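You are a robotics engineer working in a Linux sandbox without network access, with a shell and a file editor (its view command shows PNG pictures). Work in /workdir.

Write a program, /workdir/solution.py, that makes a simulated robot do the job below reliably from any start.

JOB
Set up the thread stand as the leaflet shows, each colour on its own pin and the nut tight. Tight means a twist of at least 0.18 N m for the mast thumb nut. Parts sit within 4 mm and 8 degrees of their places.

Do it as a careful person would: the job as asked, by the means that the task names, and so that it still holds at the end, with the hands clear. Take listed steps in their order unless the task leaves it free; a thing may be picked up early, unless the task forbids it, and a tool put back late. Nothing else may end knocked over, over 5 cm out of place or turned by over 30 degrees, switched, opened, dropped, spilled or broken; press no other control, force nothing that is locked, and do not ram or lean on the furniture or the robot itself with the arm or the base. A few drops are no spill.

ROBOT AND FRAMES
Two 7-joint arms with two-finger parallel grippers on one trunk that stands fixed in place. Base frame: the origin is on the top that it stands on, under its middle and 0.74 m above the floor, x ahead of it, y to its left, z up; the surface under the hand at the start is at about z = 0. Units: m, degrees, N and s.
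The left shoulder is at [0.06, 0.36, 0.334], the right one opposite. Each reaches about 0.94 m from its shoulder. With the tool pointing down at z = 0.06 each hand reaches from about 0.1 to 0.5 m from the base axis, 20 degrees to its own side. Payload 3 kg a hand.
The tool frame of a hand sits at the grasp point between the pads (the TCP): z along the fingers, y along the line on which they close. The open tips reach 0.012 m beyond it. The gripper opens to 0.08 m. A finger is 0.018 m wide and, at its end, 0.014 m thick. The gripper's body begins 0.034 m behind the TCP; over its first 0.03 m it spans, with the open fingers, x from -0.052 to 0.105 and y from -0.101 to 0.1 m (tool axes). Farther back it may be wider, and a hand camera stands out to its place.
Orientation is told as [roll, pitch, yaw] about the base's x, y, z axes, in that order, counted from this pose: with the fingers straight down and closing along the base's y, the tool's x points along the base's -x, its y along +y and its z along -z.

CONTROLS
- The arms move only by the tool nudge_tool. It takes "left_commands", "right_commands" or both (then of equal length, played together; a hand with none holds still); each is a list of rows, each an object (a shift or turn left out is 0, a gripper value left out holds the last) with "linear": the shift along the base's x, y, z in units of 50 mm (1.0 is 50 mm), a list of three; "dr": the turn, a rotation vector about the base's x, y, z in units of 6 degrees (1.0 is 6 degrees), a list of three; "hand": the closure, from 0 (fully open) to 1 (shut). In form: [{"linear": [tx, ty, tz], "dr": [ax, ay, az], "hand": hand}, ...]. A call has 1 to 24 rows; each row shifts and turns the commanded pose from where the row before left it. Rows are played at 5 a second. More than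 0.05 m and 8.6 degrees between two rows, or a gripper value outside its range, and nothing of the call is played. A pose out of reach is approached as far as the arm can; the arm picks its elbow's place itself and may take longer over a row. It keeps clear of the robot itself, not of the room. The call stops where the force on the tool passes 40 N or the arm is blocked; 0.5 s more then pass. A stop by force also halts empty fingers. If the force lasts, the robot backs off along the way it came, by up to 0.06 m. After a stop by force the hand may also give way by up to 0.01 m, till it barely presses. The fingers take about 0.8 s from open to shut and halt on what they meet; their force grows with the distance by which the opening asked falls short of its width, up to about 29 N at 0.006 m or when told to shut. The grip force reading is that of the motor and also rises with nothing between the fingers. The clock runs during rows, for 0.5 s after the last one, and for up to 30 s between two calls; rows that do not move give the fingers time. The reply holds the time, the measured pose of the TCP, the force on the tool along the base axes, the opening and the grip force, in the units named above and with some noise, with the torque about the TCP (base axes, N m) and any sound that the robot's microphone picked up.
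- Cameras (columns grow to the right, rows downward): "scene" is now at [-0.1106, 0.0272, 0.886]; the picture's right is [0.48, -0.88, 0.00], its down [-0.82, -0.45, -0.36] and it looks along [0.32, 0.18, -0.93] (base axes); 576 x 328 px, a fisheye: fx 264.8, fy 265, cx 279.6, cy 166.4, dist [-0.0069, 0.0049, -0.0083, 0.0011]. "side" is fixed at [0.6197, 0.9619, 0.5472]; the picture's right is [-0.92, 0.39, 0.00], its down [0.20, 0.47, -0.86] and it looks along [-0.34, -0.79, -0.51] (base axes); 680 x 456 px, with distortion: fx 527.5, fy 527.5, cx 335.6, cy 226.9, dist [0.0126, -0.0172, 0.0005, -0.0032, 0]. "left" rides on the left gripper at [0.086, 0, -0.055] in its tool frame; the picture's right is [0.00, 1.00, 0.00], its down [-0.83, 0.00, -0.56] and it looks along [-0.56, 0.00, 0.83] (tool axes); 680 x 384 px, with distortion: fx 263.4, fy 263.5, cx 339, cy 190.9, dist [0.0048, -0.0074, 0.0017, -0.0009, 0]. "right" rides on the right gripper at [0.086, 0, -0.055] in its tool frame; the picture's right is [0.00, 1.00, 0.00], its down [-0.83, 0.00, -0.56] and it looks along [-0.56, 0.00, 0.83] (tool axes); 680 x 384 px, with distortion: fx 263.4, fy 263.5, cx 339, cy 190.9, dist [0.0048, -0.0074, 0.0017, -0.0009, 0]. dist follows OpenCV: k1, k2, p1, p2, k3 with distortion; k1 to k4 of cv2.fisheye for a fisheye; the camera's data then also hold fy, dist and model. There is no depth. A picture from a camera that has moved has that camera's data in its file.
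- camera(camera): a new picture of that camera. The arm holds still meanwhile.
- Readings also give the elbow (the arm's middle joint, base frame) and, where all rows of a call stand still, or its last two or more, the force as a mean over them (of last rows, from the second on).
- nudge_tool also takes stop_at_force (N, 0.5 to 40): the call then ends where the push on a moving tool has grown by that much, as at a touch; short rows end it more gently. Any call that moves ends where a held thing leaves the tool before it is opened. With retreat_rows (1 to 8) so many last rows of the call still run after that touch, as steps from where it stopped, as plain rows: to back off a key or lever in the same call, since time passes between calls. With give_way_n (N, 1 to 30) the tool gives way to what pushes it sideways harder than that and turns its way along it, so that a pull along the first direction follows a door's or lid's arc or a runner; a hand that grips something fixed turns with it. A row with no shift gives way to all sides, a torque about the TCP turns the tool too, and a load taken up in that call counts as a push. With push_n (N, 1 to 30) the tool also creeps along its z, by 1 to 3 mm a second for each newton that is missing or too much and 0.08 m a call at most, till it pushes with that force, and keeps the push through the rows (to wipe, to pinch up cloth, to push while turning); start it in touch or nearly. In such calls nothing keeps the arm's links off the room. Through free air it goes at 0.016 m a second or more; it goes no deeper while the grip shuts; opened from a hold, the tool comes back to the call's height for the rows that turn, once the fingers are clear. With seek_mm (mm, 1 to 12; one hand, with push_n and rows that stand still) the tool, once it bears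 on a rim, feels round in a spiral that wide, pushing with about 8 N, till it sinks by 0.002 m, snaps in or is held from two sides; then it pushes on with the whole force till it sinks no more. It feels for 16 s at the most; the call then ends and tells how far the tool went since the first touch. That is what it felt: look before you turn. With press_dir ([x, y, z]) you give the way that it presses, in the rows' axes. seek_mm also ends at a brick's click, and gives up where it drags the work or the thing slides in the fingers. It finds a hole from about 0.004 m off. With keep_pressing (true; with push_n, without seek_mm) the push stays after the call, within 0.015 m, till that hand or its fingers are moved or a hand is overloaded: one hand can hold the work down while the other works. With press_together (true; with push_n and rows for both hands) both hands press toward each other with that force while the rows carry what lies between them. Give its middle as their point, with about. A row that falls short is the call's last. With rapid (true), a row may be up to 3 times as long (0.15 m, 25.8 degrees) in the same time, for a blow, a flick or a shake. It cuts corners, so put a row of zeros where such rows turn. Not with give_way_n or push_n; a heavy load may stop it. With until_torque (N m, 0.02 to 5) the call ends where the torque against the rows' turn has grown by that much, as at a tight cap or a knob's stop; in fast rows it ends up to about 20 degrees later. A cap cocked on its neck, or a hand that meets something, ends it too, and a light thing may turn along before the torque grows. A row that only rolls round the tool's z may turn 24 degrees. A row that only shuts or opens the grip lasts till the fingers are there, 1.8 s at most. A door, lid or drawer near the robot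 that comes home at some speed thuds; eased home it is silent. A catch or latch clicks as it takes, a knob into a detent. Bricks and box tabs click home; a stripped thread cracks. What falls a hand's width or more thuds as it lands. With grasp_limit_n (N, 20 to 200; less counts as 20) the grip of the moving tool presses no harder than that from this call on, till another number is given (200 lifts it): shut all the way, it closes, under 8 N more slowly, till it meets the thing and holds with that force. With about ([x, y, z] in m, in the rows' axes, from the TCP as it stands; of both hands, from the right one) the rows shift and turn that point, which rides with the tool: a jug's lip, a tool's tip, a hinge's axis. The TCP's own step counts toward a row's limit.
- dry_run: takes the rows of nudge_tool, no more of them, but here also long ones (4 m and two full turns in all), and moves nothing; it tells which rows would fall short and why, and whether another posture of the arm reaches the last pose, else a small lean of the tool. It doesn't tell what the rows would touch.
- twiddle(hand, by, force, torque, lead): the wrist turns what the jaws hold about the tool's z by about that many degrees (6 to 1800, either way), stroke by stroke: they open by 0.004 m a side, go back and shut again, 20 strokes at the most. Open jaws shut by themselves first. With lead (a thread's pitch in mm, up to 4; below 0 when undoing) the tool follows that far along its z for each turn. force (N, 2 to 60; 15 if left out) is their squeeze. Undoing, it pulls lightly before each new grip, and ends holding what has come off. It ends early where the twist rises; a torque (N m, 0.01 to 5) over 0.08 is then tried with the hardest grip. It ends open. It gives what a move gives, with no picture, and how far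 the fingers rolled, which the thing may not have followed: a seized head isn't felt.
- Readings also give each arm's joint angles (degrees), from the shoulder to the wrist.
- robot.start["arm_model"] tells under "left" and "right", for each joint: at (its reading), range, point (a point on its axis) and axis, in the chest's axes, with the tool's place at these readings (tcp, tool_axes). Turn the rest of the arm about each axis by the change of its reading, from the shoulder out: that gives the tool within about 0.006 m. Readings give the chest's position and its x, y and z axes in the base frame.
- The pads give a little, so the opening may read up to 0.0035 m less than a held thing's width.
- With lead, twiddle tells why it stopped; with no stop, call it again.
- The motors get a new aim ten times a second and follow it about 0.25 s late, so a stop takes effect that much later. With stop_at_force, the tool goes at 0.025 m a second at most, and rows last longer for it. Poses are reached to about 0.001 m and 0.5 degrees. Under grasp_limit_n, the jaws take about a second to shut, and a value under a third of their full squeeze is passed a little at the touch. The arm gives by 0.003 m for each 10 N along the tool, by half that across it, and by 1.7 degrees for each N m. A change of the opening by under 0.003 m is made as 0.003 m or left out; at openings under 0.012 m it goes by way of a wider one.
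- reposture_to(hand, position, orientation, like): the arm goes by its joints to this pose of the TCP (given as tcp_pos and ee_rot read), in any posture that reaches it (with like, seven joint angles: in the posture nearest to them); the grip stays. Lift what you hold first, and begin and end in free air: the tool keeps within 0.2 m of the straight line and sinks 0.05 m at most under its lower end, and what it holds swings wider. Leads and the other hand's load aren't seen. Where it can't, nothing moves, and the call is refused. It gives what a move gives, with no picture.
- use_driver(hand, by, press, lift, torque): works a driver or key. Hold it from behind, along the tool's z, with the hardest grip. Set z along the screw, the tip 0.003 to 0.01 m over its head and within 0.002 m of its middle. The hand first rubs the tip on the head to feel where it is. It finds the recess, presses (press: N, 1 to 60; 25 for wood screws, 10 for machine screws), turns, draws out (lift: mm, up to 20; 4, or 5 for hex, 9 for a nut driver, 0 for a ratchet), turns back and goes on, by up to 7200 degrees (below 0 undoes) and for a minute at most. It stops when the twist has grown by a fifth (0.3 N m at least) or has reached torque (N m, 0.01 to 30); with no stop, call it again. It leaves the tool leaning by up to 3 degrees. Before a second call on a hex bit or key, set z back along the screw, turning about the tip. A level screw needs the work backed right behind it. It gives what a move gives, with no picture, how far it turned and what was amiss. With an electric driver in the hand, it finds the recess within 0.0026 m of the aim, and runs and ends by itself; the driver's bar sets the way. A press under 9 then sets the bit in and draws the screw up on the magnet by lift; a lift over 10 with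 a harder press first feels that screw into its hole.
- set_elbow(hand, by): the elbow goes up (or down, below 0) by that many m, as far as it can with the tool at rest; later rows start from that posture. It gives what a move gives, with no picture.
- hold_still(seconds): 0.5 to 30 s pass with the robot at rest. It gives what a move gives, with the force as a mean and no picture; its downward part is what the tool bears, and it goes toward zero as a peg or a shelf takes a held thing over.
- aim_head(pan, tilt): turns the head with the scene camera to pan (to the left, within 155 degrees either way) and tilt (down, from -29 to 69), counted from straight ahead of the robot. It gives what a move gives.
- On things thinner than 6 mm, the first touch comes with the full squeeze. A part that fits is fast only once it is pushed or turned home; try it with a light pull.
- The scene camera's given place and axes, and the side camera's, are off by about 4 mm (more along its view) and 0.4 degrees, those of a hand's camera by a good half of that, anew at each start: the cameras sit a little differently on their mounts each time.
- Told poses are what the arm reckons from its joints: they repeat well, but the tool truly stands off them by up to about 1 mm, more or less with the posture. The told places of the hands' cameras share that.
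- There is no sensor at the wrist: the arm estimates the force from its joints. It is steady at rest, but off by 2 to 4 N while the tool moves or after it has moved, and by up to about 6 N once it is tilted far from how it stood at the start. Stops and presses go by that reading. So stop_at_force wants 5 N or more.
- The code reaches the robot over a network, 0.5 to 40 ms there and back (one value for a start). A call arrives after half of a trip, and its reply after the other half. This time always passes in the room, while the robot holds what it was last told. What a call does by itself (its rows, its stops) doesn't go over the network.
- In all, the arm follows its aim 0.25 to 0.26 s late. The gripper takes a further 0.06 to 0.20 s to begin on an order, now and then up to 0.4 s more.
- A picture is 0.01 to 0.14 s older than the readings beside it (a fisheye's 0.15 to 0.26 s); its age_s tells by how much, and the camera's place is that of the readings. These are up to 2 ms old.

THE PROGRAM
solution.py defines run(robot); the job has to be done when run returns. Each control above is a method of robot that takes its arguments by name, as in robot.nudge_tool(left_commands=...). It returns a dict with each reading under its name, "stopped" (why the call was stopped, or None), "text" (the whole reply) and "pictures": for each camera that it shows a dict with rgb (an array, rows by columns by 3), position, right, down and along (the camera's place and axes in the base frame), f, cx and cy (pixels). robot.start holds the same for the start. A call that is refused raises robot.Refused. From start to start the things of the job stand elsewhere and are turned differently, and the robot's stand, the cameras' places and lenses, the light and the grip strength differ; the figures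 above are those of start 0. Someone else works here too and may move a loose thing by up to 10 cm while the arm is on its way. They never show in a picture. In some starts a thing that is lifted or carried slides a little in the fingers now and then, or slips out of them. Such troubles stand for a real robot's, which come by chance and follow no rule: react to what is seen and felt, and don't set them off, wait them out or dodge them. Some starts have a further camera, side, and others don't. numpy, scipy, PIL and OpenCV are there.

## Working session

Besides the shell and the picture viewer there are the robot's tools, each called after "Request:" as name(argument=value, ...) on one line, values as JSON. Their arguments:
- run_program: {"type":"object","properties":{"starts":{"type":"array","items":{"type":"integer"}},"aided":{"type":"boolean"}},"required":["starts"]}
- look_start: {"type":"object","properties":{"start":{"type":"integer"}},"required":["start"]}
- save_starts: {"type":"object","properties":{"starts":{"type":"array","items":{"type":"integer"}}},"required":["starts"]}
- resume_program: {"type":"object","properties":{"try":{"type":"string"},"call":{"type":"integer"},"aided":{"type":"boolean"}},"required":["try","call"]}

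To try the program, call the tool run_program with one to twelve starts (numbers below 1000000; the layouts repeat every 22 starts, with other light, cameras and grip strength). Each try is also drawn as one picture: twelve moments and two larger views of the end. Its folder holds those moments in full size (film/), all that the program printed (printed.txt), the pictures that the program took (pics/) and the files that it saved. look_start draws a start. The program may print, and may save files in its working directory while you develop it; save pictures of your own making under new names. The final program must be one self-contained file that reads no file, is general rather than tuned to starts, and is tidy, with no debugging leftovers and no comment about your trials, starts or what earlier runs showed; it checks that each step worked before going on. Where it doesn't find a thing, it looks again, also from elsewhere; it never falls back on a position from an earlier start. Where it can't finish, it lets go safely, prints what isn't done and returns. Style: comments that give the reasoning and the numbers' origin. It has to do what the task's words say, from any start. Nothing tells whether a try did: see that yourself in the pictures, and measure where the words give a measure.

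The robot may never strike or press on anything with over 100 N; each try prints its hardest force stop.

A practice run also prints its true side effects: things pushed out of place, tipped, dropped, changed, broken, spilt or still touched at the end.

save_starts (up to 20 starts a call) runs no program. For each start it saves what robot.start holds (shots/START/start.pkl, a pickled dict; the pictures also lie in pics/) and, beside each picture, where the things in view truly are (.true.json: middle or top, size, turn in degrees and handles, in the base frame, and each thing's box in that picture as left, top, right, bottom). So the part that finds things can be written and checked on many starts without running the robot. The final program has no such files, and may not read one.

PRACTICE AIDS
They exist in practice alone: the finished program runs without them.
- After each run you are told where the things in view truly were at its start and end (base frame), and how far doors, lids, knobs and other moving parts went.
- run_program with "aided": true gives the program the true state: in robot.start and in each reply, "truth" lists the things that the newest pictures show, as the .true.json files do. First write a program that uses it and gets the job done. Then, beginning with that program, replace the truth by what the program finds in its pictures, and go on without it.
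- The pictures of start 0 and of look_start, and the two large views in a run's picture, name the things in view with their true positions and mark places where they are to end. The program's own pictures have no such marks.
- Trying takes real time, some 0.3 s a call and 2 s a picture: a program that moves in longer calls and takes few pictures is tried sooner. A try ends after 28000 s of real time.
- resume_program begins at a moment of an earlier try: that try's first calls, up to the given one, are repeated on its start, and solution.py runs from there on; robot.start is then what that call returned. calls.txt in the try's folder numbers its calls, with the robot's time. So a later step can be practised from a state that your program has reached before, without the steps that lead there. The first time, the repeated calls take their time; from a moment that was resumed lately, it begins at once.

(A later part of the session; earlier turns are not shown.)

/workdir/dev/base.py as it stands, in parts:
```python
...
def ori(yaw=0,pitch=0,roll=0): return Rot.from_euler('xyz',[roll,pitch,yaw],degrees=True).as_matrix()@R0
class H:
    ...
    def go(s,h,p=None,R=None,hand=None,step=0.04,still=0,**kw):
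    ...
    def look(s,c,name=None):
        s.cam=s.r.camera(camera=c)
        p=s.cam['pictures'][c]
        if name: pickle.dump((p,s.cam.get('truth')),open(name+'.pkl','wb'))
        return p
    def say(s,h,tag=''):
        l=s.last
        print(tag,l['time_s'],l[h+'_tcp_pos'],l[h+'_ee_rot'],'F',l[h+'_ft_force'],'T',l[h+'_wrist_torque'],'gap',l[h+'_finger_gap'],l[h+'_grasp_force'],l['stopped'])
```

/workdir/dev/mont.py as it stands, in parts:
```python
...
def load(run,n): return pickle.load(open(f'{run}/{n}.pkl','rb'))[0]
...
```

```bash
cd /workdir && ls runs/009_start0 runs/009_start0/film; cat runs/009_start0/calls.txt | sed -n 60,100p; cat dev/mont.py; cat dev/shapefit.py
```

```text
runs/009_start0:
arm1_after.pkl
arm1_held.pkl
arm1_in.pkl
arm1_over.pkl
arm1_pre.pkl
arm2_after.pkl
arm2_held.pkl
arm2_in.pkl
arm2_over.pkl
arm2_pre.pkl
calls.txt
con1_after.pkl
con1_held.pkl
con1_in.pkl
con1_over.pkl
con1_pre.pkl
end.pkl
film
film.png
hol1_after.pkl
hol1_held.pkl
hol1_in.pkl
hol1_over.pkl
hol1_pre.pkl
hol2_after.pkl
hol2_held.pkl
hol2_in.pkl
hol2_over.pkl
hol2_pre.pkl
mast_after.pkl
mast_held.pkl
mast_in.pkl
mast_over.pkl
mast_pre.pkl
nut_held.pkl
nut_in.pkl
nut_over.pkl
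nut_pre.pkl
pad1_after.pkl
pad1_held.pkl
pad1_in.pkl
pad1_over.pkl
pad1_pre.pkl
pad2_after.pkl
pad2_held.pkl
pad2_in.pkl
pad2_over.pkl
pad2_pre.pkl
pics
printed.txt
solution.py
spa_after.pkl
spa_held.pkl
spa_in.pkl
spa_over.pkl
spa_pre.pkl

runs/009_start0/film:
00_0s.png
01_17s.png
02_34s.png
03_45s.png
04_65s.png
05_81s.png
06_99s.png
07_120s.png
08_143s.png
09_160s.png
10_192s.png
11_236s.png
60 77.6 s camera
61 80.5 s nudge_tool
62 81.4 s nudge_tool
63 82.3 s nudge_tool
64 82.4 s camera
65 85.3 s nudge_tool
66 85.4 s camera
67 86.7 s nudge_tool
68 87.8 s nudge_tool
69 87.8 s camera
70 90.7 s nudge_tool
71 92.4 s nudge_tool
72 93.3 s nudge_tool
73 93.3 s camera
74 95.5 s nudge_tool
75 97.0 s nudge_tool
76 98.9 s nudge_tool
77 98.9 s camera
78 101.2 s nudge_tool
79 102.3 s nudge_tool
80 103.2 s nudge_tool
81 103.3 s camera
82 106.5 s nudge_tool
83 106.5 s camera
84 108.0 s nudge_tool
85 109.3 s nudge_tool
86 109.3 s camera
87 112.1 s nudge_tool
88 114.1 s nudge_tool
89 114.8 s nudge_tool
90 114.8 s camera
91 115.5 s nudge_tool
92 117.3 s nudge_tool
93 118.0 s nudge_tool
94 118.0 s camera
95 118.7 s nudge_tool
96 119.4 s nudge_tool
97 120.1 s nudge_tool
98 120.1 s camera
99 120.9 s nudge_tool
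100 121.6 s nudge_tool
import cv2,pickle,numpy as np,sys
def load(run,n): return pickle.load(open(f'{run}/{n}.pkl','rb'))[0]
def mont(ims,cols,out,labels=None):
    h=max(i.shape[0] for i in ims); w=max(i.shape[1] for i in ims)
    rows=(len(ims)+cols-1)//cols
    M=np.zeros((rows*h,cols*w,3),np.uint8)
    for k,i in enumerate(ims):
        r,c=divmod(k,cols); M[r*h:r*h+i.shape[0],c*w:c*w+i.shape[1]]=i
        if labels: cv2.putText(M,str(labels[k]),(c*w+3,r*h+14),0,0.5,(0,255,255),1)
    cv2.imwrite(out,M)
if __name__=='__main__':
    run=sys.argv[1]; cols=int(sys.argv[2]); names=sys.argv[3:]
    mont([load(run,n)['rgb'][::-1,::-1,::-1] for n in names],cols,'/workdir/pics/m.png',names)
"""offline: measure shape parameters by multi-view edge fit"""
import sys,pickle,numpy as np,cv2
from scipy.spatial.transform import Rotation as Rot
from scipy.optimize import least_squares
from mont import mont,load
class V:
    def __init__(s,p,hand):
        s.p=p; s.hand=hand
        s.R0=Rot.from_matrix(np.c_[p['right'],p['down'],p['along']]).as_matrix(); s.t0=np.array(p['position'])
        s.img=cv2.GaussianBlur(p['rgb'].astype(np.float32),(0,0),0.6); s.set(np.zeros(6))
    def set(s,c): s.R=s.R0@Rot.from_rotvec(c[3:]).as_matrix(); s.t=s.t0+s.R0@c[:3]
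    def proj(s,P):
        q=(P-s.t)@s.R; x,y=q[:,0]/q[:,2],q[:,1]/q[:,2]; k1,k2,p1,p2,k3=s.p['dist']; r=x*x+y*y
        g=1+r*(k1+r*(k2+r*k3))
        return np.c_[s.p['f']*(x*g+2*p1*x*y+p2*(r+2*x*x))+s.p['cx'],s.p['fy']*(y*g+p1*(r+2*y*y)+2*p2*x*y)+s.p['cy']]
    def ray(s,u,v):
        p=s.p;K=np.array([[p['f'],0,p['cx']],[0,p['fy'],p['cy']],[0,0,1]])
        x=cv2.undistortPoints(np.array([[[u,v]]],float),K,np.array(p['dist']))[0,0]
        return s.R@np.r_[x,1]
    def at(s,u,v,z):
        d=s.ray(u,v); return s.t+d*(z-s.t[2])/d[2]
def circ(r,z,c=(0,0),n=36):
    a=np.arange(n)*2*np.pi/n
    return np.c_[c[0]+r*np.cos(a),c[1]+r*np.sin(a),np.full(n,z)],np.c_[-np.sin(a),np.cos(a),0*a]
def seg(a,b,n=8,m=0.12):
    a,b=np.array(a,float),np.array(b,float); t=np.linspace(m,1-m,n)[:,None]
    return a+(b-a)*t,np.tile((b-a)/np.linalg.norm(b-a),(n,1))
def sil(r0,z0,r1,z1,cam,c=(0,0),n=8):
    d=cam[:2]-c; rc=r0+(r1-r0)*(cam[2]-z0)/(z1-z0); a=np.arctan2(d[1],d[0]); b=np.arccos(np.clip(rc/np.hypot(*d),-1,1))
    return [seg([c[0]+r0*np.cos(f),c[1]+r0*np.sin(f),z0],[c[0]+r1*np.cos(f),c[1]+r1*np.sin(f),z1],n) for f in(a-b,a+b)]
def rect(hx,hy,z,c=(0,0),yaw=0,n=8,m=.12):
    R=Rot.from_euler('z',yaw,degrees=True).as_matrix()
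    q=[R@[sx*hx,sy*hy,z]+[c[0],c[1],0] for sx,sy in((1,1),(-1,1),(-1,-1),(1,-1))]
    return [seg(q[i],q[(i+1)%4],n,m) for i in range(4)]
def hull(r0,z0,r1,z1,c=(0,0),n=20,yaw=0,e=3e-4):
    a=np.radians(yaw)+np.arange(n)*2*np.pi/n;k=(r1-r0)/(z1-z0); f=np.cos(np.pi/n) if n>4 else 1
    N=np.c_[np.cos(a),np.sin(a),np.full(n,-k*f)]; d=(r0-k*z0)*f+N[:,:2]@c-e
    return np.r_[N,[[0,0,1],[0,0,-1]]],np.r_[d,z1-e,-z0-e]
def hidden(P,cam,hulls):
    h=np.zeros(len(P),bool)
    for N,d in hulls:
        num=d-P@N.T; den=(cam-P)@N.T
        with np.errstate(all='ignore'): t=num/den
        lo=np.where(den<0,t,0).max(1); hi=np.where(den>0,t,1).min(1)
        h|=lo<hi
    return h
def measure(v,uv,nr,rng):
    s=np.arange(-rng-1,rng+1.01,0.5); tg=np.c_[-nr[:,1],nr[:,0]]
    pr=0
    for o in(-1,0,1):
        q=(uv[:,None]+s[None,:,None]*nr[:,None]+o*tg[:,None]).astype(np.float32)
        pr=pr+cv2.remap(v.img,q[...,0],q[...,1],cv2.INTER_LINEAR)/3
    g=np.linalg.norm(pr[:,2:]-pr[:,:-2],axis=2); s=s[1:-1]
    pk=(g[:,1:-1]>=g[:,2:])&(g[:,1:-1]>g[:,:-2]); w=pk*g[:,1:-1]*np.exp(-0.5*(s[1:-1]/(rng*.7))**2)
    k=w.argmax(1)+1;i=np.arange(len(k)); a,b,c=g[i,k-1],g[i,k],g[i,k+1]
    off=s[k]+0.25*(a-c)/np.minimum(a-2*b+c,-1e-6)
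    return off,b*(w.max(1)>0)
def fit(models,views,par,free,rngs=(6,4,3,2,2),cams=None,verbose=True):
    """models: list of (fn(par,camlocal)->(edges,hulls), posefn(par)->(R,t), view idx)"""
    for rng in rngs:
        obs=[]
        def setc(p):
            for v in views: v.set(np.array([p.get(v.hand+str(i),0) for i in range(6)])*1e-3)
        def pts(m,p,v):
            R,t=m[1](p); cl=(v.t-t)@R; E,Hh=m[0](p,cl)
            P=np.vstack([e[0] for e in E]);T=np.vstack([e[1] for e in E])
            return P,T,R,t,cl,Hh
        setc(par)
        for m in models:
            for vi in m[2]:
                v=views[vi];P,T,R,t,cl,Hh=pts(m,par,v)
                W=P@R.T+t; uv=v.proj(W); d=v.proj(W+1e-4*T@R.T)-uv; d/=np.linalg.norm(d,axis=1)[:,None]+1e-12; nr=np.c_[d[:,1],-d[:,0]]
                ok=~hidden(P,cl,Hh)&(uv>8).all(1)&(uv<[672,376]).all(1)&((W-v.t)@v.R[:,2]>.02)
                ok&=~((uv[:,1]>270)&(np.abs(uv[:,0]-340)>95)&(np.abs(uv[:,0]-340)<165+(uv[:,1]-270)*1.0))
                if not ok.any(): continue
                off,g=measure(v,uv[ok],nr[ok],rng)
                obs.append((m,v,ok,uv[ok]+off[:,None]*nr[ok],nr[ok],np.clip(g/12,0,1)))
        def res(x):
            p=dict(par);p.update(zip(free,x));setc(p);r=[]
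            for m,v,ok,q,nr,w in obs:
                P,T,R,t,cl,Hh=pts(m,p,v); r.append(w*((v.proj(P[ok]@R.T+t)-q)*nr).sum(1))
            return np.concatenate(r+[(x-x0)*0.02])
        x0=np.array([par.get(k,0.) for k in free],float)
        s=least_squares(res,x0,loss='cauchy',f_scale=max(.3,rng/6),max_nfev=12)
        par.update(zip(free,s.x)); setc(par)
    if verbose: print({k:round(float(par[k]),2) for k in free},'med',np.median(abs(s.fun)).round(3))
    return obs
def show(obs,par,out,size=330,maxn=12,cols=4):
    ims=[]
    for m,v,ok,q,nr,w in obs[:maxn]:
        R,t=m[1](par); E,_=m[0](par,(v.t-t)@R); uv=v.proj(np.vstack([e[0] for e in E])[ok]@R.T+t)
        c=(uv.min(0)+uv.max(0))/2; sc=size/((uv.max(0)-uv.min(0)).max()*1.15+10)
        A=np.array([[-sc,0,size/2+sc*c[0]],[0,-sc,size/2+sc*c[1]]])
        im=cv2.warpAffine(v.p['rgb'][...,::-1].copy(),A,(size,size),flags=cv2.INTER_CUBIC)
        for a in uv@A[:,:2].T+A[:,2]: cv2.circle(im,tuple(np.round(a*16).astype(int)),16,(0,255,0),-1,cv2.LINE_AA,4)
        ims.append(im)
    mont(ims,cols,out)
def posefn(n):
    return lambda p:(Rot.from_euler('zxy',[p.get(n+'a',0),p.get(n+'rx',0),p.get(n+'ry',0)],degrees=True).as_matrix(),np.array([p[n+'x'],p[n+'y'],p[n+'z']])*1e-3)
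def mm(p): return {k:v*1e-3 for k,v in p.items()}
def base(p,cam):
    p=mm(p);E=rect(p['lhx'],p['lhy'],p['lz'],(p['lx'],0),n=12)+rect(p['so'],p['so'],p['sz'],yaw=45,n=6,m=.25)+rect(p['si'],p['si'],p['siz'],yaw=45,n=6)
    Hh=[hull(p['so'],0,p['so'],p['siz']-.002,n=4,yaw=45)]
    for sx,sy in((1,0),(0,1),(-1,0),(0,-1)):
        r=p['so']*2**.5;E.append(seg([sx*r,sy*r,p['lz']],[sx*r,sy*r,p['sz']],5))
    for sx in(-1,1):
        for sy in(-1,1):
            c=np.array([sx,sy])*p['pin']; E+=sil(p['pr'],p['lz'],p['pr'],p['pz']-.004,cam,c,12)+[circ(p['pr'],p['lz2'],c,12),circ(p['tr'],p['pz'],c,8)]
            Hh.append(hull(p['pr'],0,p['pr'],p['pz']-.004,c))
    return E,Hh
def pad(p,cam):
    p=mm(p);return [circ(p['padr'],p['padh']),circ(p['padr'],0),circ(p['padi'],p['padh'],n=12)],[hull(p['padr'],0,p['padr'],p['padh'])]
def holder(p,cam):
    p=mm(p);return [circ(p['hr1'],p['hh']),circ(p['hr0'],0),circ(p['hi'],p['hh'],n=12)]+sil(p['hr0'],0,p['hr1'],p['hh'],cam),[hull(p['hr0'],0,p['hr1'],p['hh'])]
def spacer(p,cam):
    p=mm(p);return [circ(p['spr'],p['sph']),circ(p['spr'],0),circ(p['spi'],p['sph'],n=24)]+sil(p['spr'],0,p['spr'],p['sph'],cam,n=4),[hull(p['spr'],0,p['spr'],p['sph'])]
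def nut(p,cam):
    p=mm(p);return [circ(p['nr'],p['nh']),circ(p['nr'],p['nc']),circ(p['ni'],p['nh'],n=12),circ(p['ncr'],0)]+sil(p['nr'],p['nc'],p['nr'],p['nh'],cam,n=4),[hull(p['nr'],p['nc'],p['nr'],p['nh']),hull(p['ncr'],0,p['ncr'],p['nc']+.001)]
def sq(h,z0,z1,yaw=0,n=8):
    return [seg([h*2**.5*np.cos(a),h*2**.5*np.sin(a),z0],[h*2**.5*np.cos(a),h*2**.5*np.sin(a),z1],n) for a in np.radians(45+yaw+90*np.arange(4))]
def plate(p,cam):
    p=mm(p);E=rect(p['ph'],p['ph'],p['ptz'],n=14,m=.15)
    for k,(sx,sy) in enumerate(((1,1),(-1,1),(-1,-1),(1,-1))):
        P,T=circ(p['pcr'],p['ptz'],np.array([sx,sy])*(p['ph']-p['pcr']),24);E.append((P[6*k+1:6*k+6],T[6*k+1:6*k+6]))
    return E,[]
def sock(p,cam):
    p=mm(p);E=rect(p['so'],p['so'],p['sz'],yaw=45,n=6,m=.25)+rect(p['si'],p['si'],p['siz'],yaw=45,n=6)+sq(p['so'],.014,p['sz'],45,5)+rect(p['so'],p['so'],.014,yaw=45,n=6)
    return E,[hull(p['so'],0,p['so'],p['siz']-.001,n=4,yaw=45)]
def mast(p,cam):
    p=mm(p);E=sq(p['mw'],.04,p['m1'],n=16)+rect(p['mw'],p['mw'],p['m1'],n=4,m=.2)+sq(p['tw'],p['m1'],p['m2'],n=6)+rect(p['tw'],p['tw'],p['m2'],n=4,m=.2)+sil(p['str'],p['m2']+.002,p['str'],p['m3']-.002,cam,n=5)+[circ(p['stt'],p['m3'],n=8)]
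    return E,[hull(p['mw'],0,p['mw'],p['m1'],n=4),hull(p['tw'],0,p['tw'],p['m2'],n=4),hull(p['str'],0,p['str'],p['m3']-.002)]
def wsock(p,cam):
    p=mm(p);E=rect(p['wo'],p['wo'],p['wz'],n=6,m=.25)+sq(p['wo'],0,p['wz'],0,5)+rect(p['wo'],p['wo'],0,n=6)
    return E,[hull(p['wo'],0,p['wo'],p['wz'],n=4),hull(.007,0,.007,.18,n=4)]
def cone(p,cam):
    p=mm(p);E=[circ(p['cr0'],p['cz0']),circ(p['cr1'],p['cz1']),circ(p['ct1'],p['ch'],n=24),circ(p['ci'],p['ch'],n=24),circ(p['ct0'],p['cz2'],n=24)]+sil(p['cr0'],p['cz0'],p['cr1'],p['cz1'],cam,n=12)+sil(p['ct0'],p['cz2'],p['ct1'],p['ch'],cam,n=4)
    return E,[hull(p['cr0'],p['cz0'],p['cr1'],p['cz1']),hull(p['ct0'],p['cz1'],p['ct1'],p['ch'])]
def arm(p,cam):
    p=mm(p);h=p['ah'];E=rect(p['al'],p['aw'],h,n=16)+rect(p['ai'],p['ai'],h,n=5,m=.2)
    for s in(-1,1):E+=[circ(p['eo'],h,(s*p['ex'],0),12),circ(p['ei'],h,(s*p['ex'],0),8)]
    return E,[]
```

View /workdir/start0/pics/000_side.png

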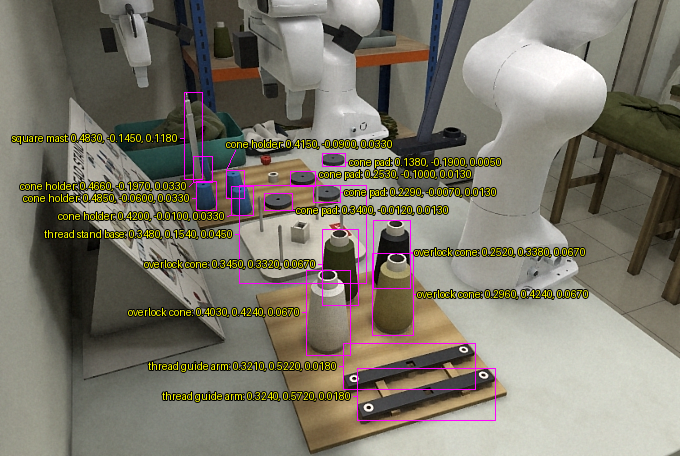

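View /workdir/runs/009_start0/film.png

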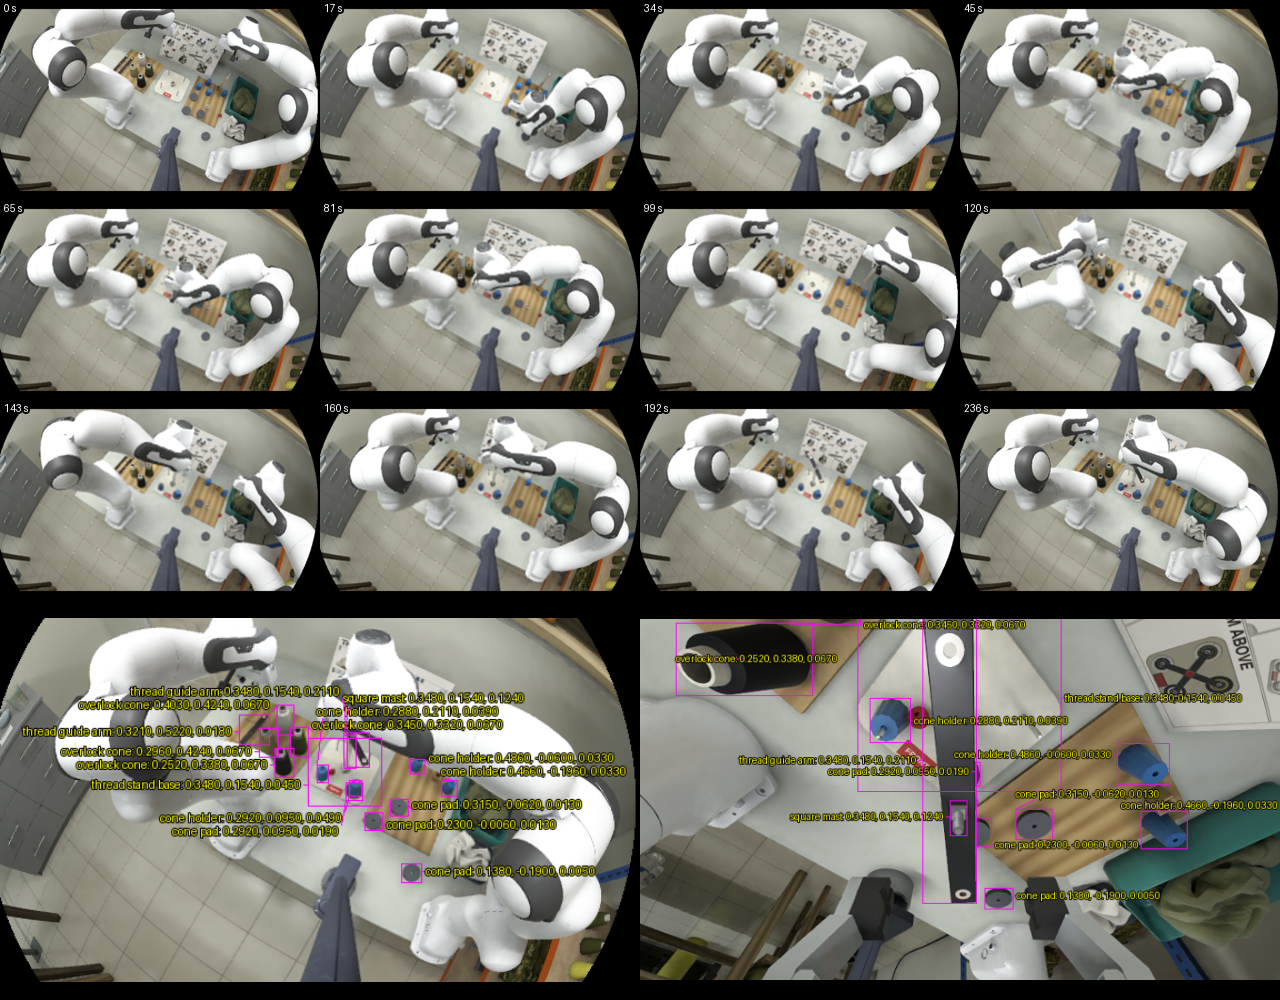

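```bash
cd /workdir && python3 dev/mont.py runs/009_start0 3 pad1_pre pad1_held pad1_over pad2_pre hol1_pre hol1_over mast_pre mast_over mast_in
```

```text
(no output)
```

View /workdir/pics/m.png

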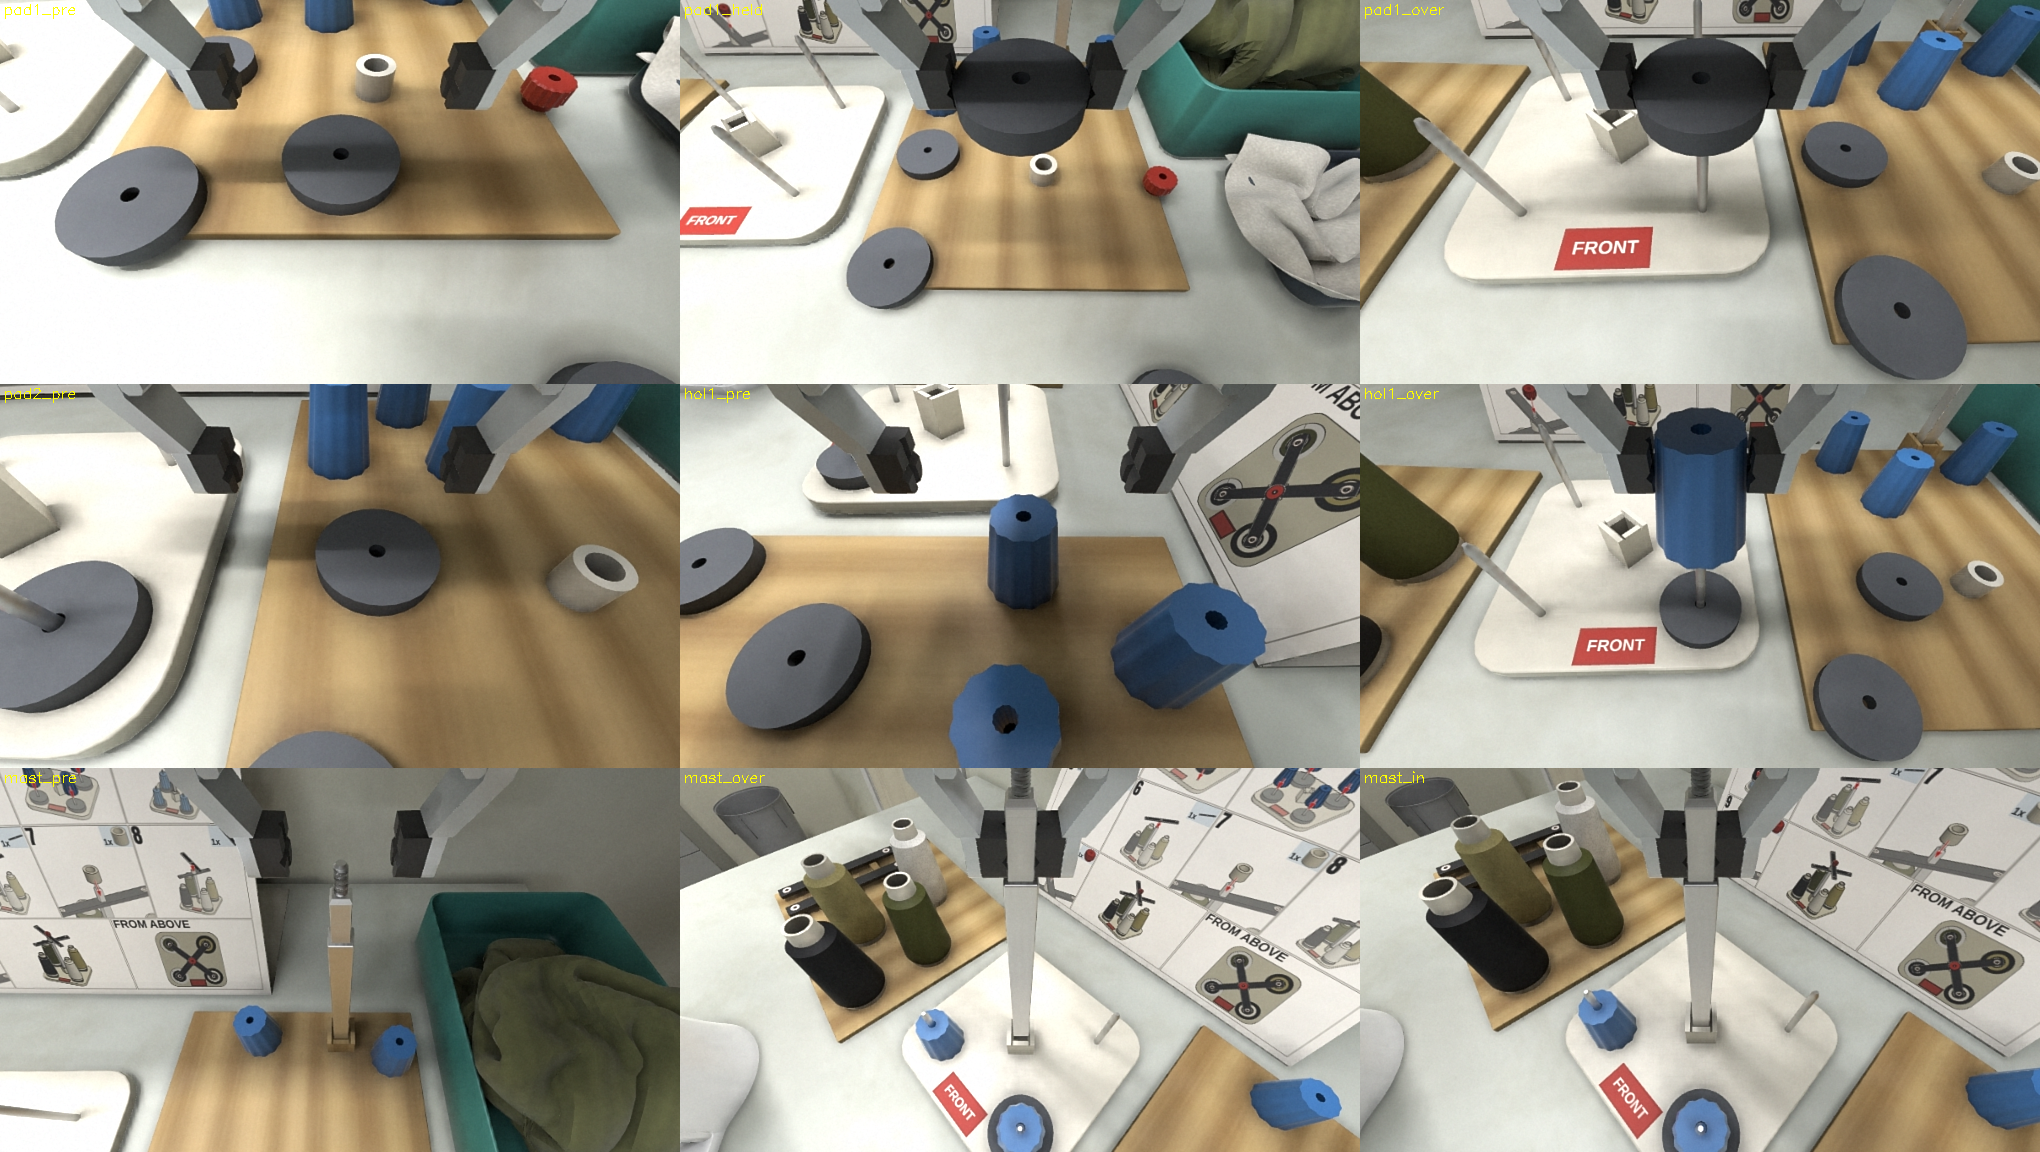

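```bash
cd /workdir && python3 dev/mont.py runs/009_start0 3 arm1_pre arm2_pre arm2_over arm2_in spa_over spa_after nut_pre nut_over nut_in; sed -n 100,130p runs/009_start0/calls.txt
```

```text
100 121.6 s nudge_tool
101 122.3 s nudge_tool
102 122.3 s camera
103 124.4 s nudge_tool
104 125.2 s nudge_tool
105 125.2 s camera
106 125.9 s nudge_tool
107 127.8 s nudge_tool
108 130.1 s nudge_tool
109 132.8 s nudge_tool
110 132.8 s camera
111 133.8 s nudge_tool
112 135.3 s nudge_tool
113 137.9 s nudge_tool
114 137.9 s camera
115 140.4 s nudge_tool
116 141.3 s nudge_tool
117 142.2 s nudge_tool
118 142.2 s camera
119 143.2 s nudge_tool
120 143.2 s camera
121 144.8 s nudge_tool
122 145.7 s nudge_tool
123 145.7 s camera
124 148.0 s nudge_tool
125 149.5 s nudge_tool
126 150.8 s nudge_tool
127 150.8 s camera
128 153.1 s nudge_tool
129 154.6 s nudge_tool
130 157.9 s nudge_tool
```

View /workdir/pics/m.png

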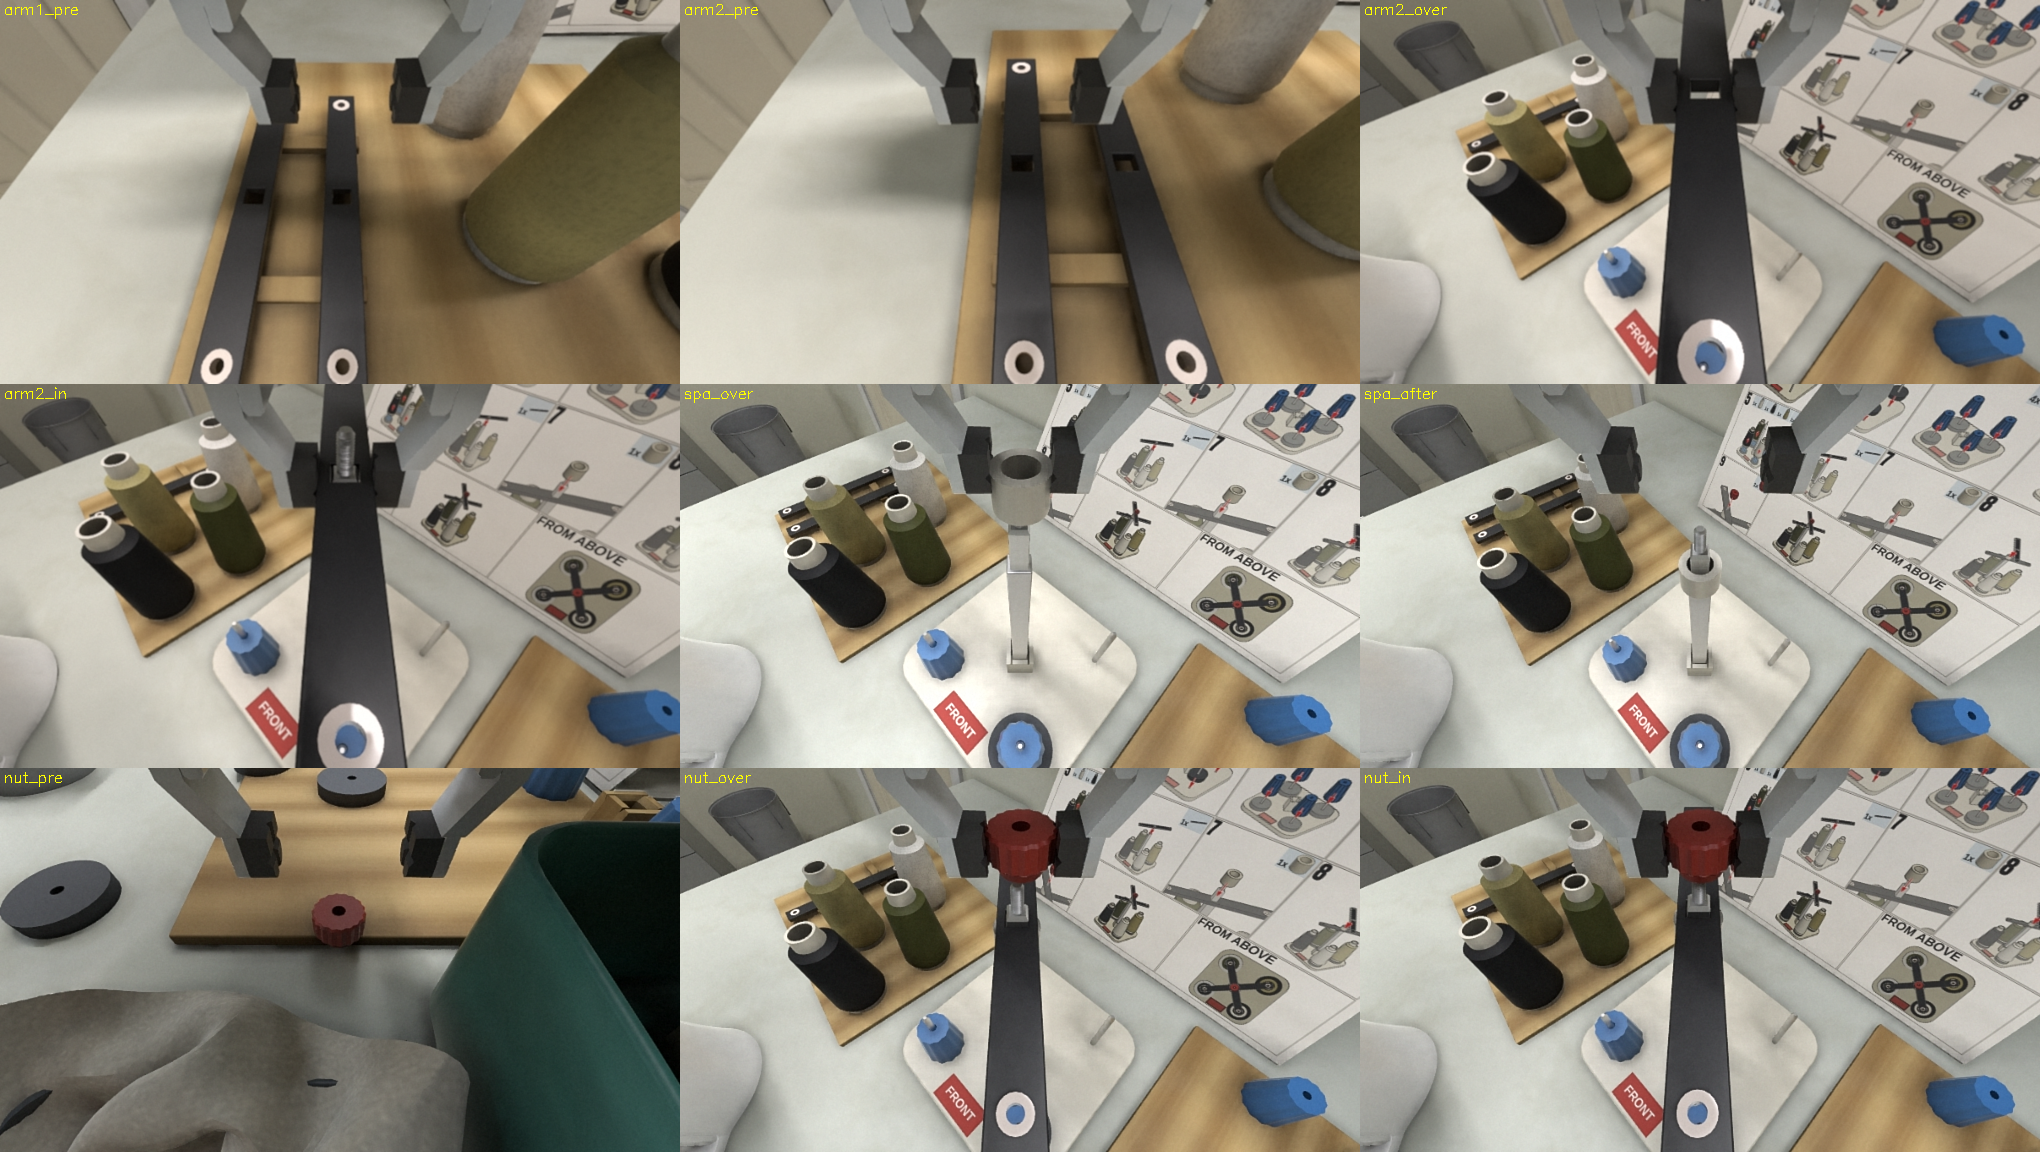

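```bash
cd /workdir && tail -22 runs/009_start0/calls.txt
cat dev/s2.py; python3 -c "
import pickle;print(pickle.load(open('dev/par2.pkl','rb')))"
```

```text
155 188.1 s nudge_tool
156 189.2 s nudge_tool
157 189.2 s camera
158 191.5 s nudge_tool
159 194.5 s nudge_tool
160 196.3 s nudge_tool
161 196.3 s camera
162 198.5 s nudge_tool
163 200.0 s nudge_tool
164 203.3 s nudge_tool
165 203.3 s camera
166 205.8 s nudge_tool
167 206.8 s nudge_tool
168 206.8 s camera
169 208.2 s nudge_tool
170 208.2 s camera
171 228.8 s twiddle
172 230.8 s twiddle
173 232.9 s twiddle
174 234.9 s twiddle
175 235.8 s nudge_tool
176 235.8 s camera
from shapefit import *
r='../runs/005_start0'
names=[f'rb{i}' for i in range(10)]+['sp0','sp1','sp2','ho0','sp3','nu0','nu1','ma0','ma1','ma2','ma3','ma4','f0']
views=[V(load(r,n),'R') for n in names]; ix=lambda *a:[names.index(n) for n in a]
par=pickle.load(open('par.pkl','rb'))
for v in views: v.set(np.array([par[f'R{i}'] for i in range(6)])*1e-3)
G=lambda n,u,v,z:(views[names.index(n)].at(679-u,383-v,z)*1000).round(1)
print('spacer',G('sp0',425,126,.024),G('sp1',385,107,.024),'nut',G('nu0',409,134,.022),G('sp1',600,131,.022))
par.update(so=13,sz=44,si=7.4,siz=41,ph=100,ptz=14,pcr=25,mx=484,my=-145,mz=8,ma=0,mw=7,m1=178,tw=5.5,m2=204,m3=220,str=3,stt=1.7,wo=12,wz=30,wx=484,wy=-145,wzz=8)
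s=G('sp0',425,126,.024);n=G('nu0',409,134,.022)
par.update(spx=s[0],spy=s[1],spz=8,spr=12,spi=8,sph=16,nx=n[0],ny=n[1],nz=8,nr=13,nh=15,nc=4,ncr=9,ni=3)
wp=lambda p:(np.eye(3),np.array([p['wx'],p['wy'],8])*1e-3)
M=[(plate,posefn('b'),range(10)),(sock,posefn('b'),range(9)),(mast,posefn('m'),ix('ma0','ma1','ma2','ma3','ma4','f0')),(wsock,wp,ix('ma0','ma1','ma2','ma3','ma4','f0')),(spacer,posefn('sp'),ix('sp0','sp1','sp2','sp3','nu0','nu1','rb1')),(nut,posefn('n'),ix('sp1','sp2','sp3','nu0','nu1','f0'))]
O=[]
O+=fit(M[0:1],views,par,'ph ptz pcr'.split(),rngs=(4,3,2))[6:8]
O+=fit(M[1:2],views,par,'so sz si siz'.split(),rngs=(3,2,2))[6:9:2]
O+=fit(M[2:3],views,par,'mx my ma mrx mry mw m1 tw m2 m3 str stt'.split(),rngs=(5,3,2,2))[0:4:3]
O+=fit(M[3:4],views,par,'wx wy wo wz'.split(),rngs=(5,3,2,2))[0:4:3]
O+=fit(M[4:5],views,par,'spx spy spr spi sph'.split(),rngs=(8,5,3,2))[0:2]
O+=fit(M[5:6],views,par,'nx ny nr nh nc ncr ni'.split(),rngs=(8,5,3,2))[1:4:2]
pickle.dump(par,open('par2.pkl','wb'))
show(O,par,'../pics/m.png',size=400)
{'bx': np.float64(349.2290630323676), 'by': np.float64(153.58684006327732), 'bz': 0, 'ba': np.float64(1.4275614759042659), 'lhx': np.float64(12.922645498685279), 'lhy': np.float64(26.929390404956308), 'lz': np.float64(13.819887875688744), 'lz2': np.float64(14.055422384023634), 'lx': np.float64(-82.92306081042857), 'so': np.float64(13.353174909116811), 'sz': np.float64(45.753921195023004), 'si': np.float64(7.253505233407644), 'siz': np.float64(42.667179293209415), 'pin': np.float64(57.95924262792563), 'pr': np.float64(2.9715066305696904), 'pz': np.float64(89.76139004641952), 'tr': np.float64(1.3079257936342437), 'padr': np.float64(28.973095492884237), 'padh': np.float64(9.816802716747334), 'padi': np.float64(3.772005428907848), 'p1x': np.float64(253.92010215131523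), 'p1y': np.float64(-99.91375727981323), 'p1z': 8, 'p2x': np.float64(341.0850955294772), 'p2y': np.float64(-12.103287939723195), 'p2z': 8, 'hr0': np.float64(20.87762067748375), 'hr1': np.float64(15.001444761291843), 'hh': np.float64(49.88286863487065), 'hi': np.float64(3.0824839954131082), 'h1x': np.float64(420.9822485520976), 'h1y': np.float64(-10.241531273127785), 'h1z': 8, 'h2x': np.float64(416.1228502140972), 'h2y': np.float64(-90.20915278808339), 'h2z': 8, 'R0': np.float64(-0.2071814127058976), 'R1': np.float64(-3.0178001589136714), 'R2': np.float64(-0.4576663893335068), 'R3': np.float64(-1.0424293525509996), 'R4': np.float64(3.6885781934410042), 'R5': np.float64(-1.5607325453448013), 'ph': np.float64(99.27812938948573), 'ptz': np.float64(12.950414637115557), 'pcr': np.float64(30.28820546149855), 'mx': np.float64(484.2480631597642), 'my': np.float64(-145.46817151631697), 'mz': 8, 'ma': np.float64(-1.0760120443514385), 'mw': np.float64(6.731485823846397), 'm1': np.float64(176.5549083270226), 'tw': np.float64(4.8636106718177805), 'm2': np.float64(203.22122098627068), 'm3': np.float64(220.1582565193732), 'str': np.float64(2.8337301141305176), 'stt': np.float64(1.9625137731702187), 'wo': np.float64(11.408013597640167), 'wz': np.float64(30.042933155959854), 'wx': np.float64(482.0066138136976), 'wy': np.float64(-147.43979908721863), 'wzz': 8, 'spx': np.float64(317.957145934336), 'spy': np.float64(-121.04490164147391), 'spz': 8, 'spr': np.float64(12.002444651649201), 'spi': np.float64(7.4035904837600155), 'sph': np.float64(17.877048456920235), 'nx': np.float64(306.0167256998227), 'ny': np.float64(-223.20727972654845), 'nz': 8, 'nr': np.float64(12.70405820807391), 'nh': np.float64(15.786792147251811), 'nc': np.float64(5.702848012574493), 'ncr': np.float64(7.773013490710948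), 'ni': np.float64(2.8318597177672777), 'mrx': np.float64(-0.12052785325334507), 'mry': np.float64(-0.03412898046413884)}
```

```bash
cd /workdir && cp solution.py dev/blind1.py && cat dev/base.py > solution.py && cat >> solution.py <<'E'
def extra(l): print('   ',[x for x in l['text'].split('\n') if not x.startswith(('left','right_tcp','right_ee','right_ft','right_wr','right_fi','right_gr','right_el','chest','head','time'))])
def run(robot):
    h=H(robot); r='right'
    print(robot.start.keys())
    h.last=robot.hold_still(seconds=0.5); h.say(r,'start'); extra(h.last)
    h.go(r,[.3492,.1536,.2495],ori(46.4),step=.003); h.say(r,'near')
    h.last=robot.nudge_tool(right_commands=[{}]*4,push_n=6,seek_mm=3); h.say(r,'seek'); extra(h.last); h.look(r,'a')
    for i in range(3):
        h.last=robot.nudge_tool(right_commands=[{'dr':[0,0,-2]}]*5,push_n=5); h.say(r,'turn'); extra(h.last)
    h.look(r,'b')
    for i in range(3):
        h.last=robot.twiddle(hand=r,by=1800,lead=1.0,torque=0.25); h.say(r,'tw'); extra(h.last); h.look(r,f'c{i}')
    h.go(r,[.3492,.1536,.28],hand=0.3,still=1); h.look(r,'end')
E
```

```text
(no output)
```

Request:
resume_program(try="009_start0", call=167)

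```text
start 0: the program ran to its end; ended at 364 s after 16 calls; force stops 1, the hardest at 118 N; side effects: none; picture: runs/010_start0/film.png
truly, at the start (base frame, m): thread stand base middle [0.348, 0.154, 0.045], turned -89.0 degrees; cone pad middle [0.229, -0.007, 0.013], turned 28.0 degrees; cone holder middle [0.42, -0.01, 0.033], turned -90.0 degrees; overlock cone middle [0.345, 0.332, 0.067], turned -94.0 degrees; cone pad middle [0.253, -0.1, 0.013], turned -90.0 degrees; cone holder middle [0.415, -0.09, 0.033], turned -90.0 degrees; overlock cone middle [0.296, 0.424, 0.067], turned 9.0 degrees; cone pad middle [0.138, -0.19, 0.005], turned -128.0 degrees; cone holder middle [0.466, -0.197, 0.033], turned -143.0 degrees; overlock cone middle [0.252, 0.338, 0.067], turned -94.0 degrees; cone pad middle [0.34, -0.012, 0.013], turned -90.0 degrees; cone holder middle [0.485, -0.06, 0.033], turned -90.0 degrees; overlock cone middle [0.403, 0.424, 0.067], turned -72.0 degrees; square mast middle [0.483, -0.145, 0.118], turned -90.0 degrees; thread guide arm middle [0.321, 0.522, 0.018], turned -4.0 degrees; thread guide arm middle [0.324, 0.572, 0.018], turned -4.0 degrees
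truly, at the end (base frame, m): thread stand base middle [0.348, 0.154, 0.045], turned -89.0 degrees; cone pad middle [0.23, -0.006, 0.013], turned 27.0 degrees; cone holder middle [0.292, 0.095, 0.049], turned 179.0 degrees; overlock cone middle [0.345, 0.332, 0.067], turned -94.0 degrees; cone pad middle [0.292, 0.095, 0.019], turned -90.0 degrees; cone holder middle [0.289, 0.211, 0.039], turned 0.0 degrees; overlock cone middle [0.296, 0.424, 0.067], turned 9.0 degrees; cone pad middle [0.138, -0.19, 0.005], turned -128.0 degrees; cone holder middle [0.466, -0.196, 0.033], turned -144.0 degrees; overlock cone middle [0.252, 0.338, 0.067], turned -94.0 degrees; cone pad middle [0.315, -0.062, 0.013], turned -90.0 degrees; cone holder middle [0.486, -0.06, 0.033], turned -90.0 degrees; overlock cone middle [0.403, 0.424, 0.067], turned -72.0 degrees; square mast middle [0.348, 0.154, 0.124], turned -43.0 degrees; thread guide arm middle [0.321, 0.522, 0.018], turned -4.0 degrees; thread guide arm middle [0.348, 0.154, 0.211], turned 45.0 degrees
 [0.3522, 0.154, 0.2484] [0.1, 0.1, -13.3] F [-2.1, -0.4, 5.4] T [-0.17, -0.25, 0.11] gap 0.0253 28.9 None
    ['right_joint angles: [-49.8, -57.5, 92.5, 110.6, 59.9, 77.1, 37.1]', "right joints allow a turn about the tool's z of: [0.0, -270.0]", 'stops so far: 1, the hardest at 118 N']
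turn 228.6 [0.352, 0.1545, 0.2484] [-0.1, 0.1, -42.7] F [0.4, -0.3, -1.4] T [-0.1, -0.09, 0.05] gap 0.0253 29.5 stopped in row 4 (right hand): the arm was blocked (arm near the robot's body); the commanded pose is now the measured one
    ['right_joint angles: [-49.9, -58.2, 92.2, 110.4, 60.5, 77.8, 66.3]', "right joints allow a turn about the tool's z of: [0.0, -300.0]", 'stops so far: 2, the hardest at 118 N', "stopped in row 4 (right hand): the arm was blocked (arm near the robot's body); the commanded pose is now the measured one"]
turn 229.4 [0.3522, 0.1544, 0.2484] [-0.1, 0.1, -44.7] F [0.4, -0.8, -0.7] T [-0.06, -0.07, -0.04] gap 0.0253 29.1 stopped in row 2 (right hand): the arm was blocked (arm near the robot's body); the commanded pose is now the measured one
    ['right_joint angles: [-49.9, -58.4, 92.1, 110.4, 60.6, 77.9, 68.2]', "right joints allow a turn about the tool's z of: [0.0, -300.0]", 'stops so far: 3, the hardest at 118 N', "stopped in row 2 (right hand): the arm was blocked (arm near the robot's body); the commanded pose is now the measured one"]
tw 250.0 [0.3526, 0.1549, 0.2448] [0.3, 0.1, 135.1] F [-1.7, -1.0, 0.0] T [0.07, -0.27, 0.1] gap 0.0045 17.9 the grip shut on nothing
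    ['right_mean force: [-1.57, -0.78, 0.02]', 'right_joint angles: [-74.0, -19.2, 131.4, 114.4, 17.7, 54.2, -86.7]', 'heard: thud', 'stops so far: 3, the hardest at 118 N', 'fingers rolled: 0.0', 'strokes: 0', 'stopped: the grip shut on nothing']
tw 312.9 [0.3535, 0.1553, 0.2453] [0.4, 0.1, -65.6] F [-2.1, 0.0, -0.3] T [-0.1, -0.41, 0.0] gap 0.0115 0.1 None
    ['right_mean force: [-2.59, -0.37, 0.01]', 'right_joint angles: [-51.1, -47.0, 98.9, 111.7, 50.7, 68.7, 93.8]', 'stops so far: 3, the hardest at 118 N', 'fingers rolled: 1100.0', 'strokes: 7']
tw 362.5 [0.3517, 0.1547, 0.2439] [0.3, 0.2, 13.0] F [-1.8, 0.2, -0.8] T [-0.08, -0.39, 0.13] gap 0.0115 0.1 it turns too hard, or the strokes slip, at about 0.12 N m
    ['right_mean force: [-1.8, 0.17, -0.85]', 'right_joint angles: [-53.1, -39.5, 103.9, 112.6, 43.7, 64.2, 19.1]', 'stops so far: 3, the hardest at 118 N', 'fingers rolled: 491.0', 'strokes: 5', 'stopped: it turns too hard, or the strokes slip, at about 0.12 N m']
```

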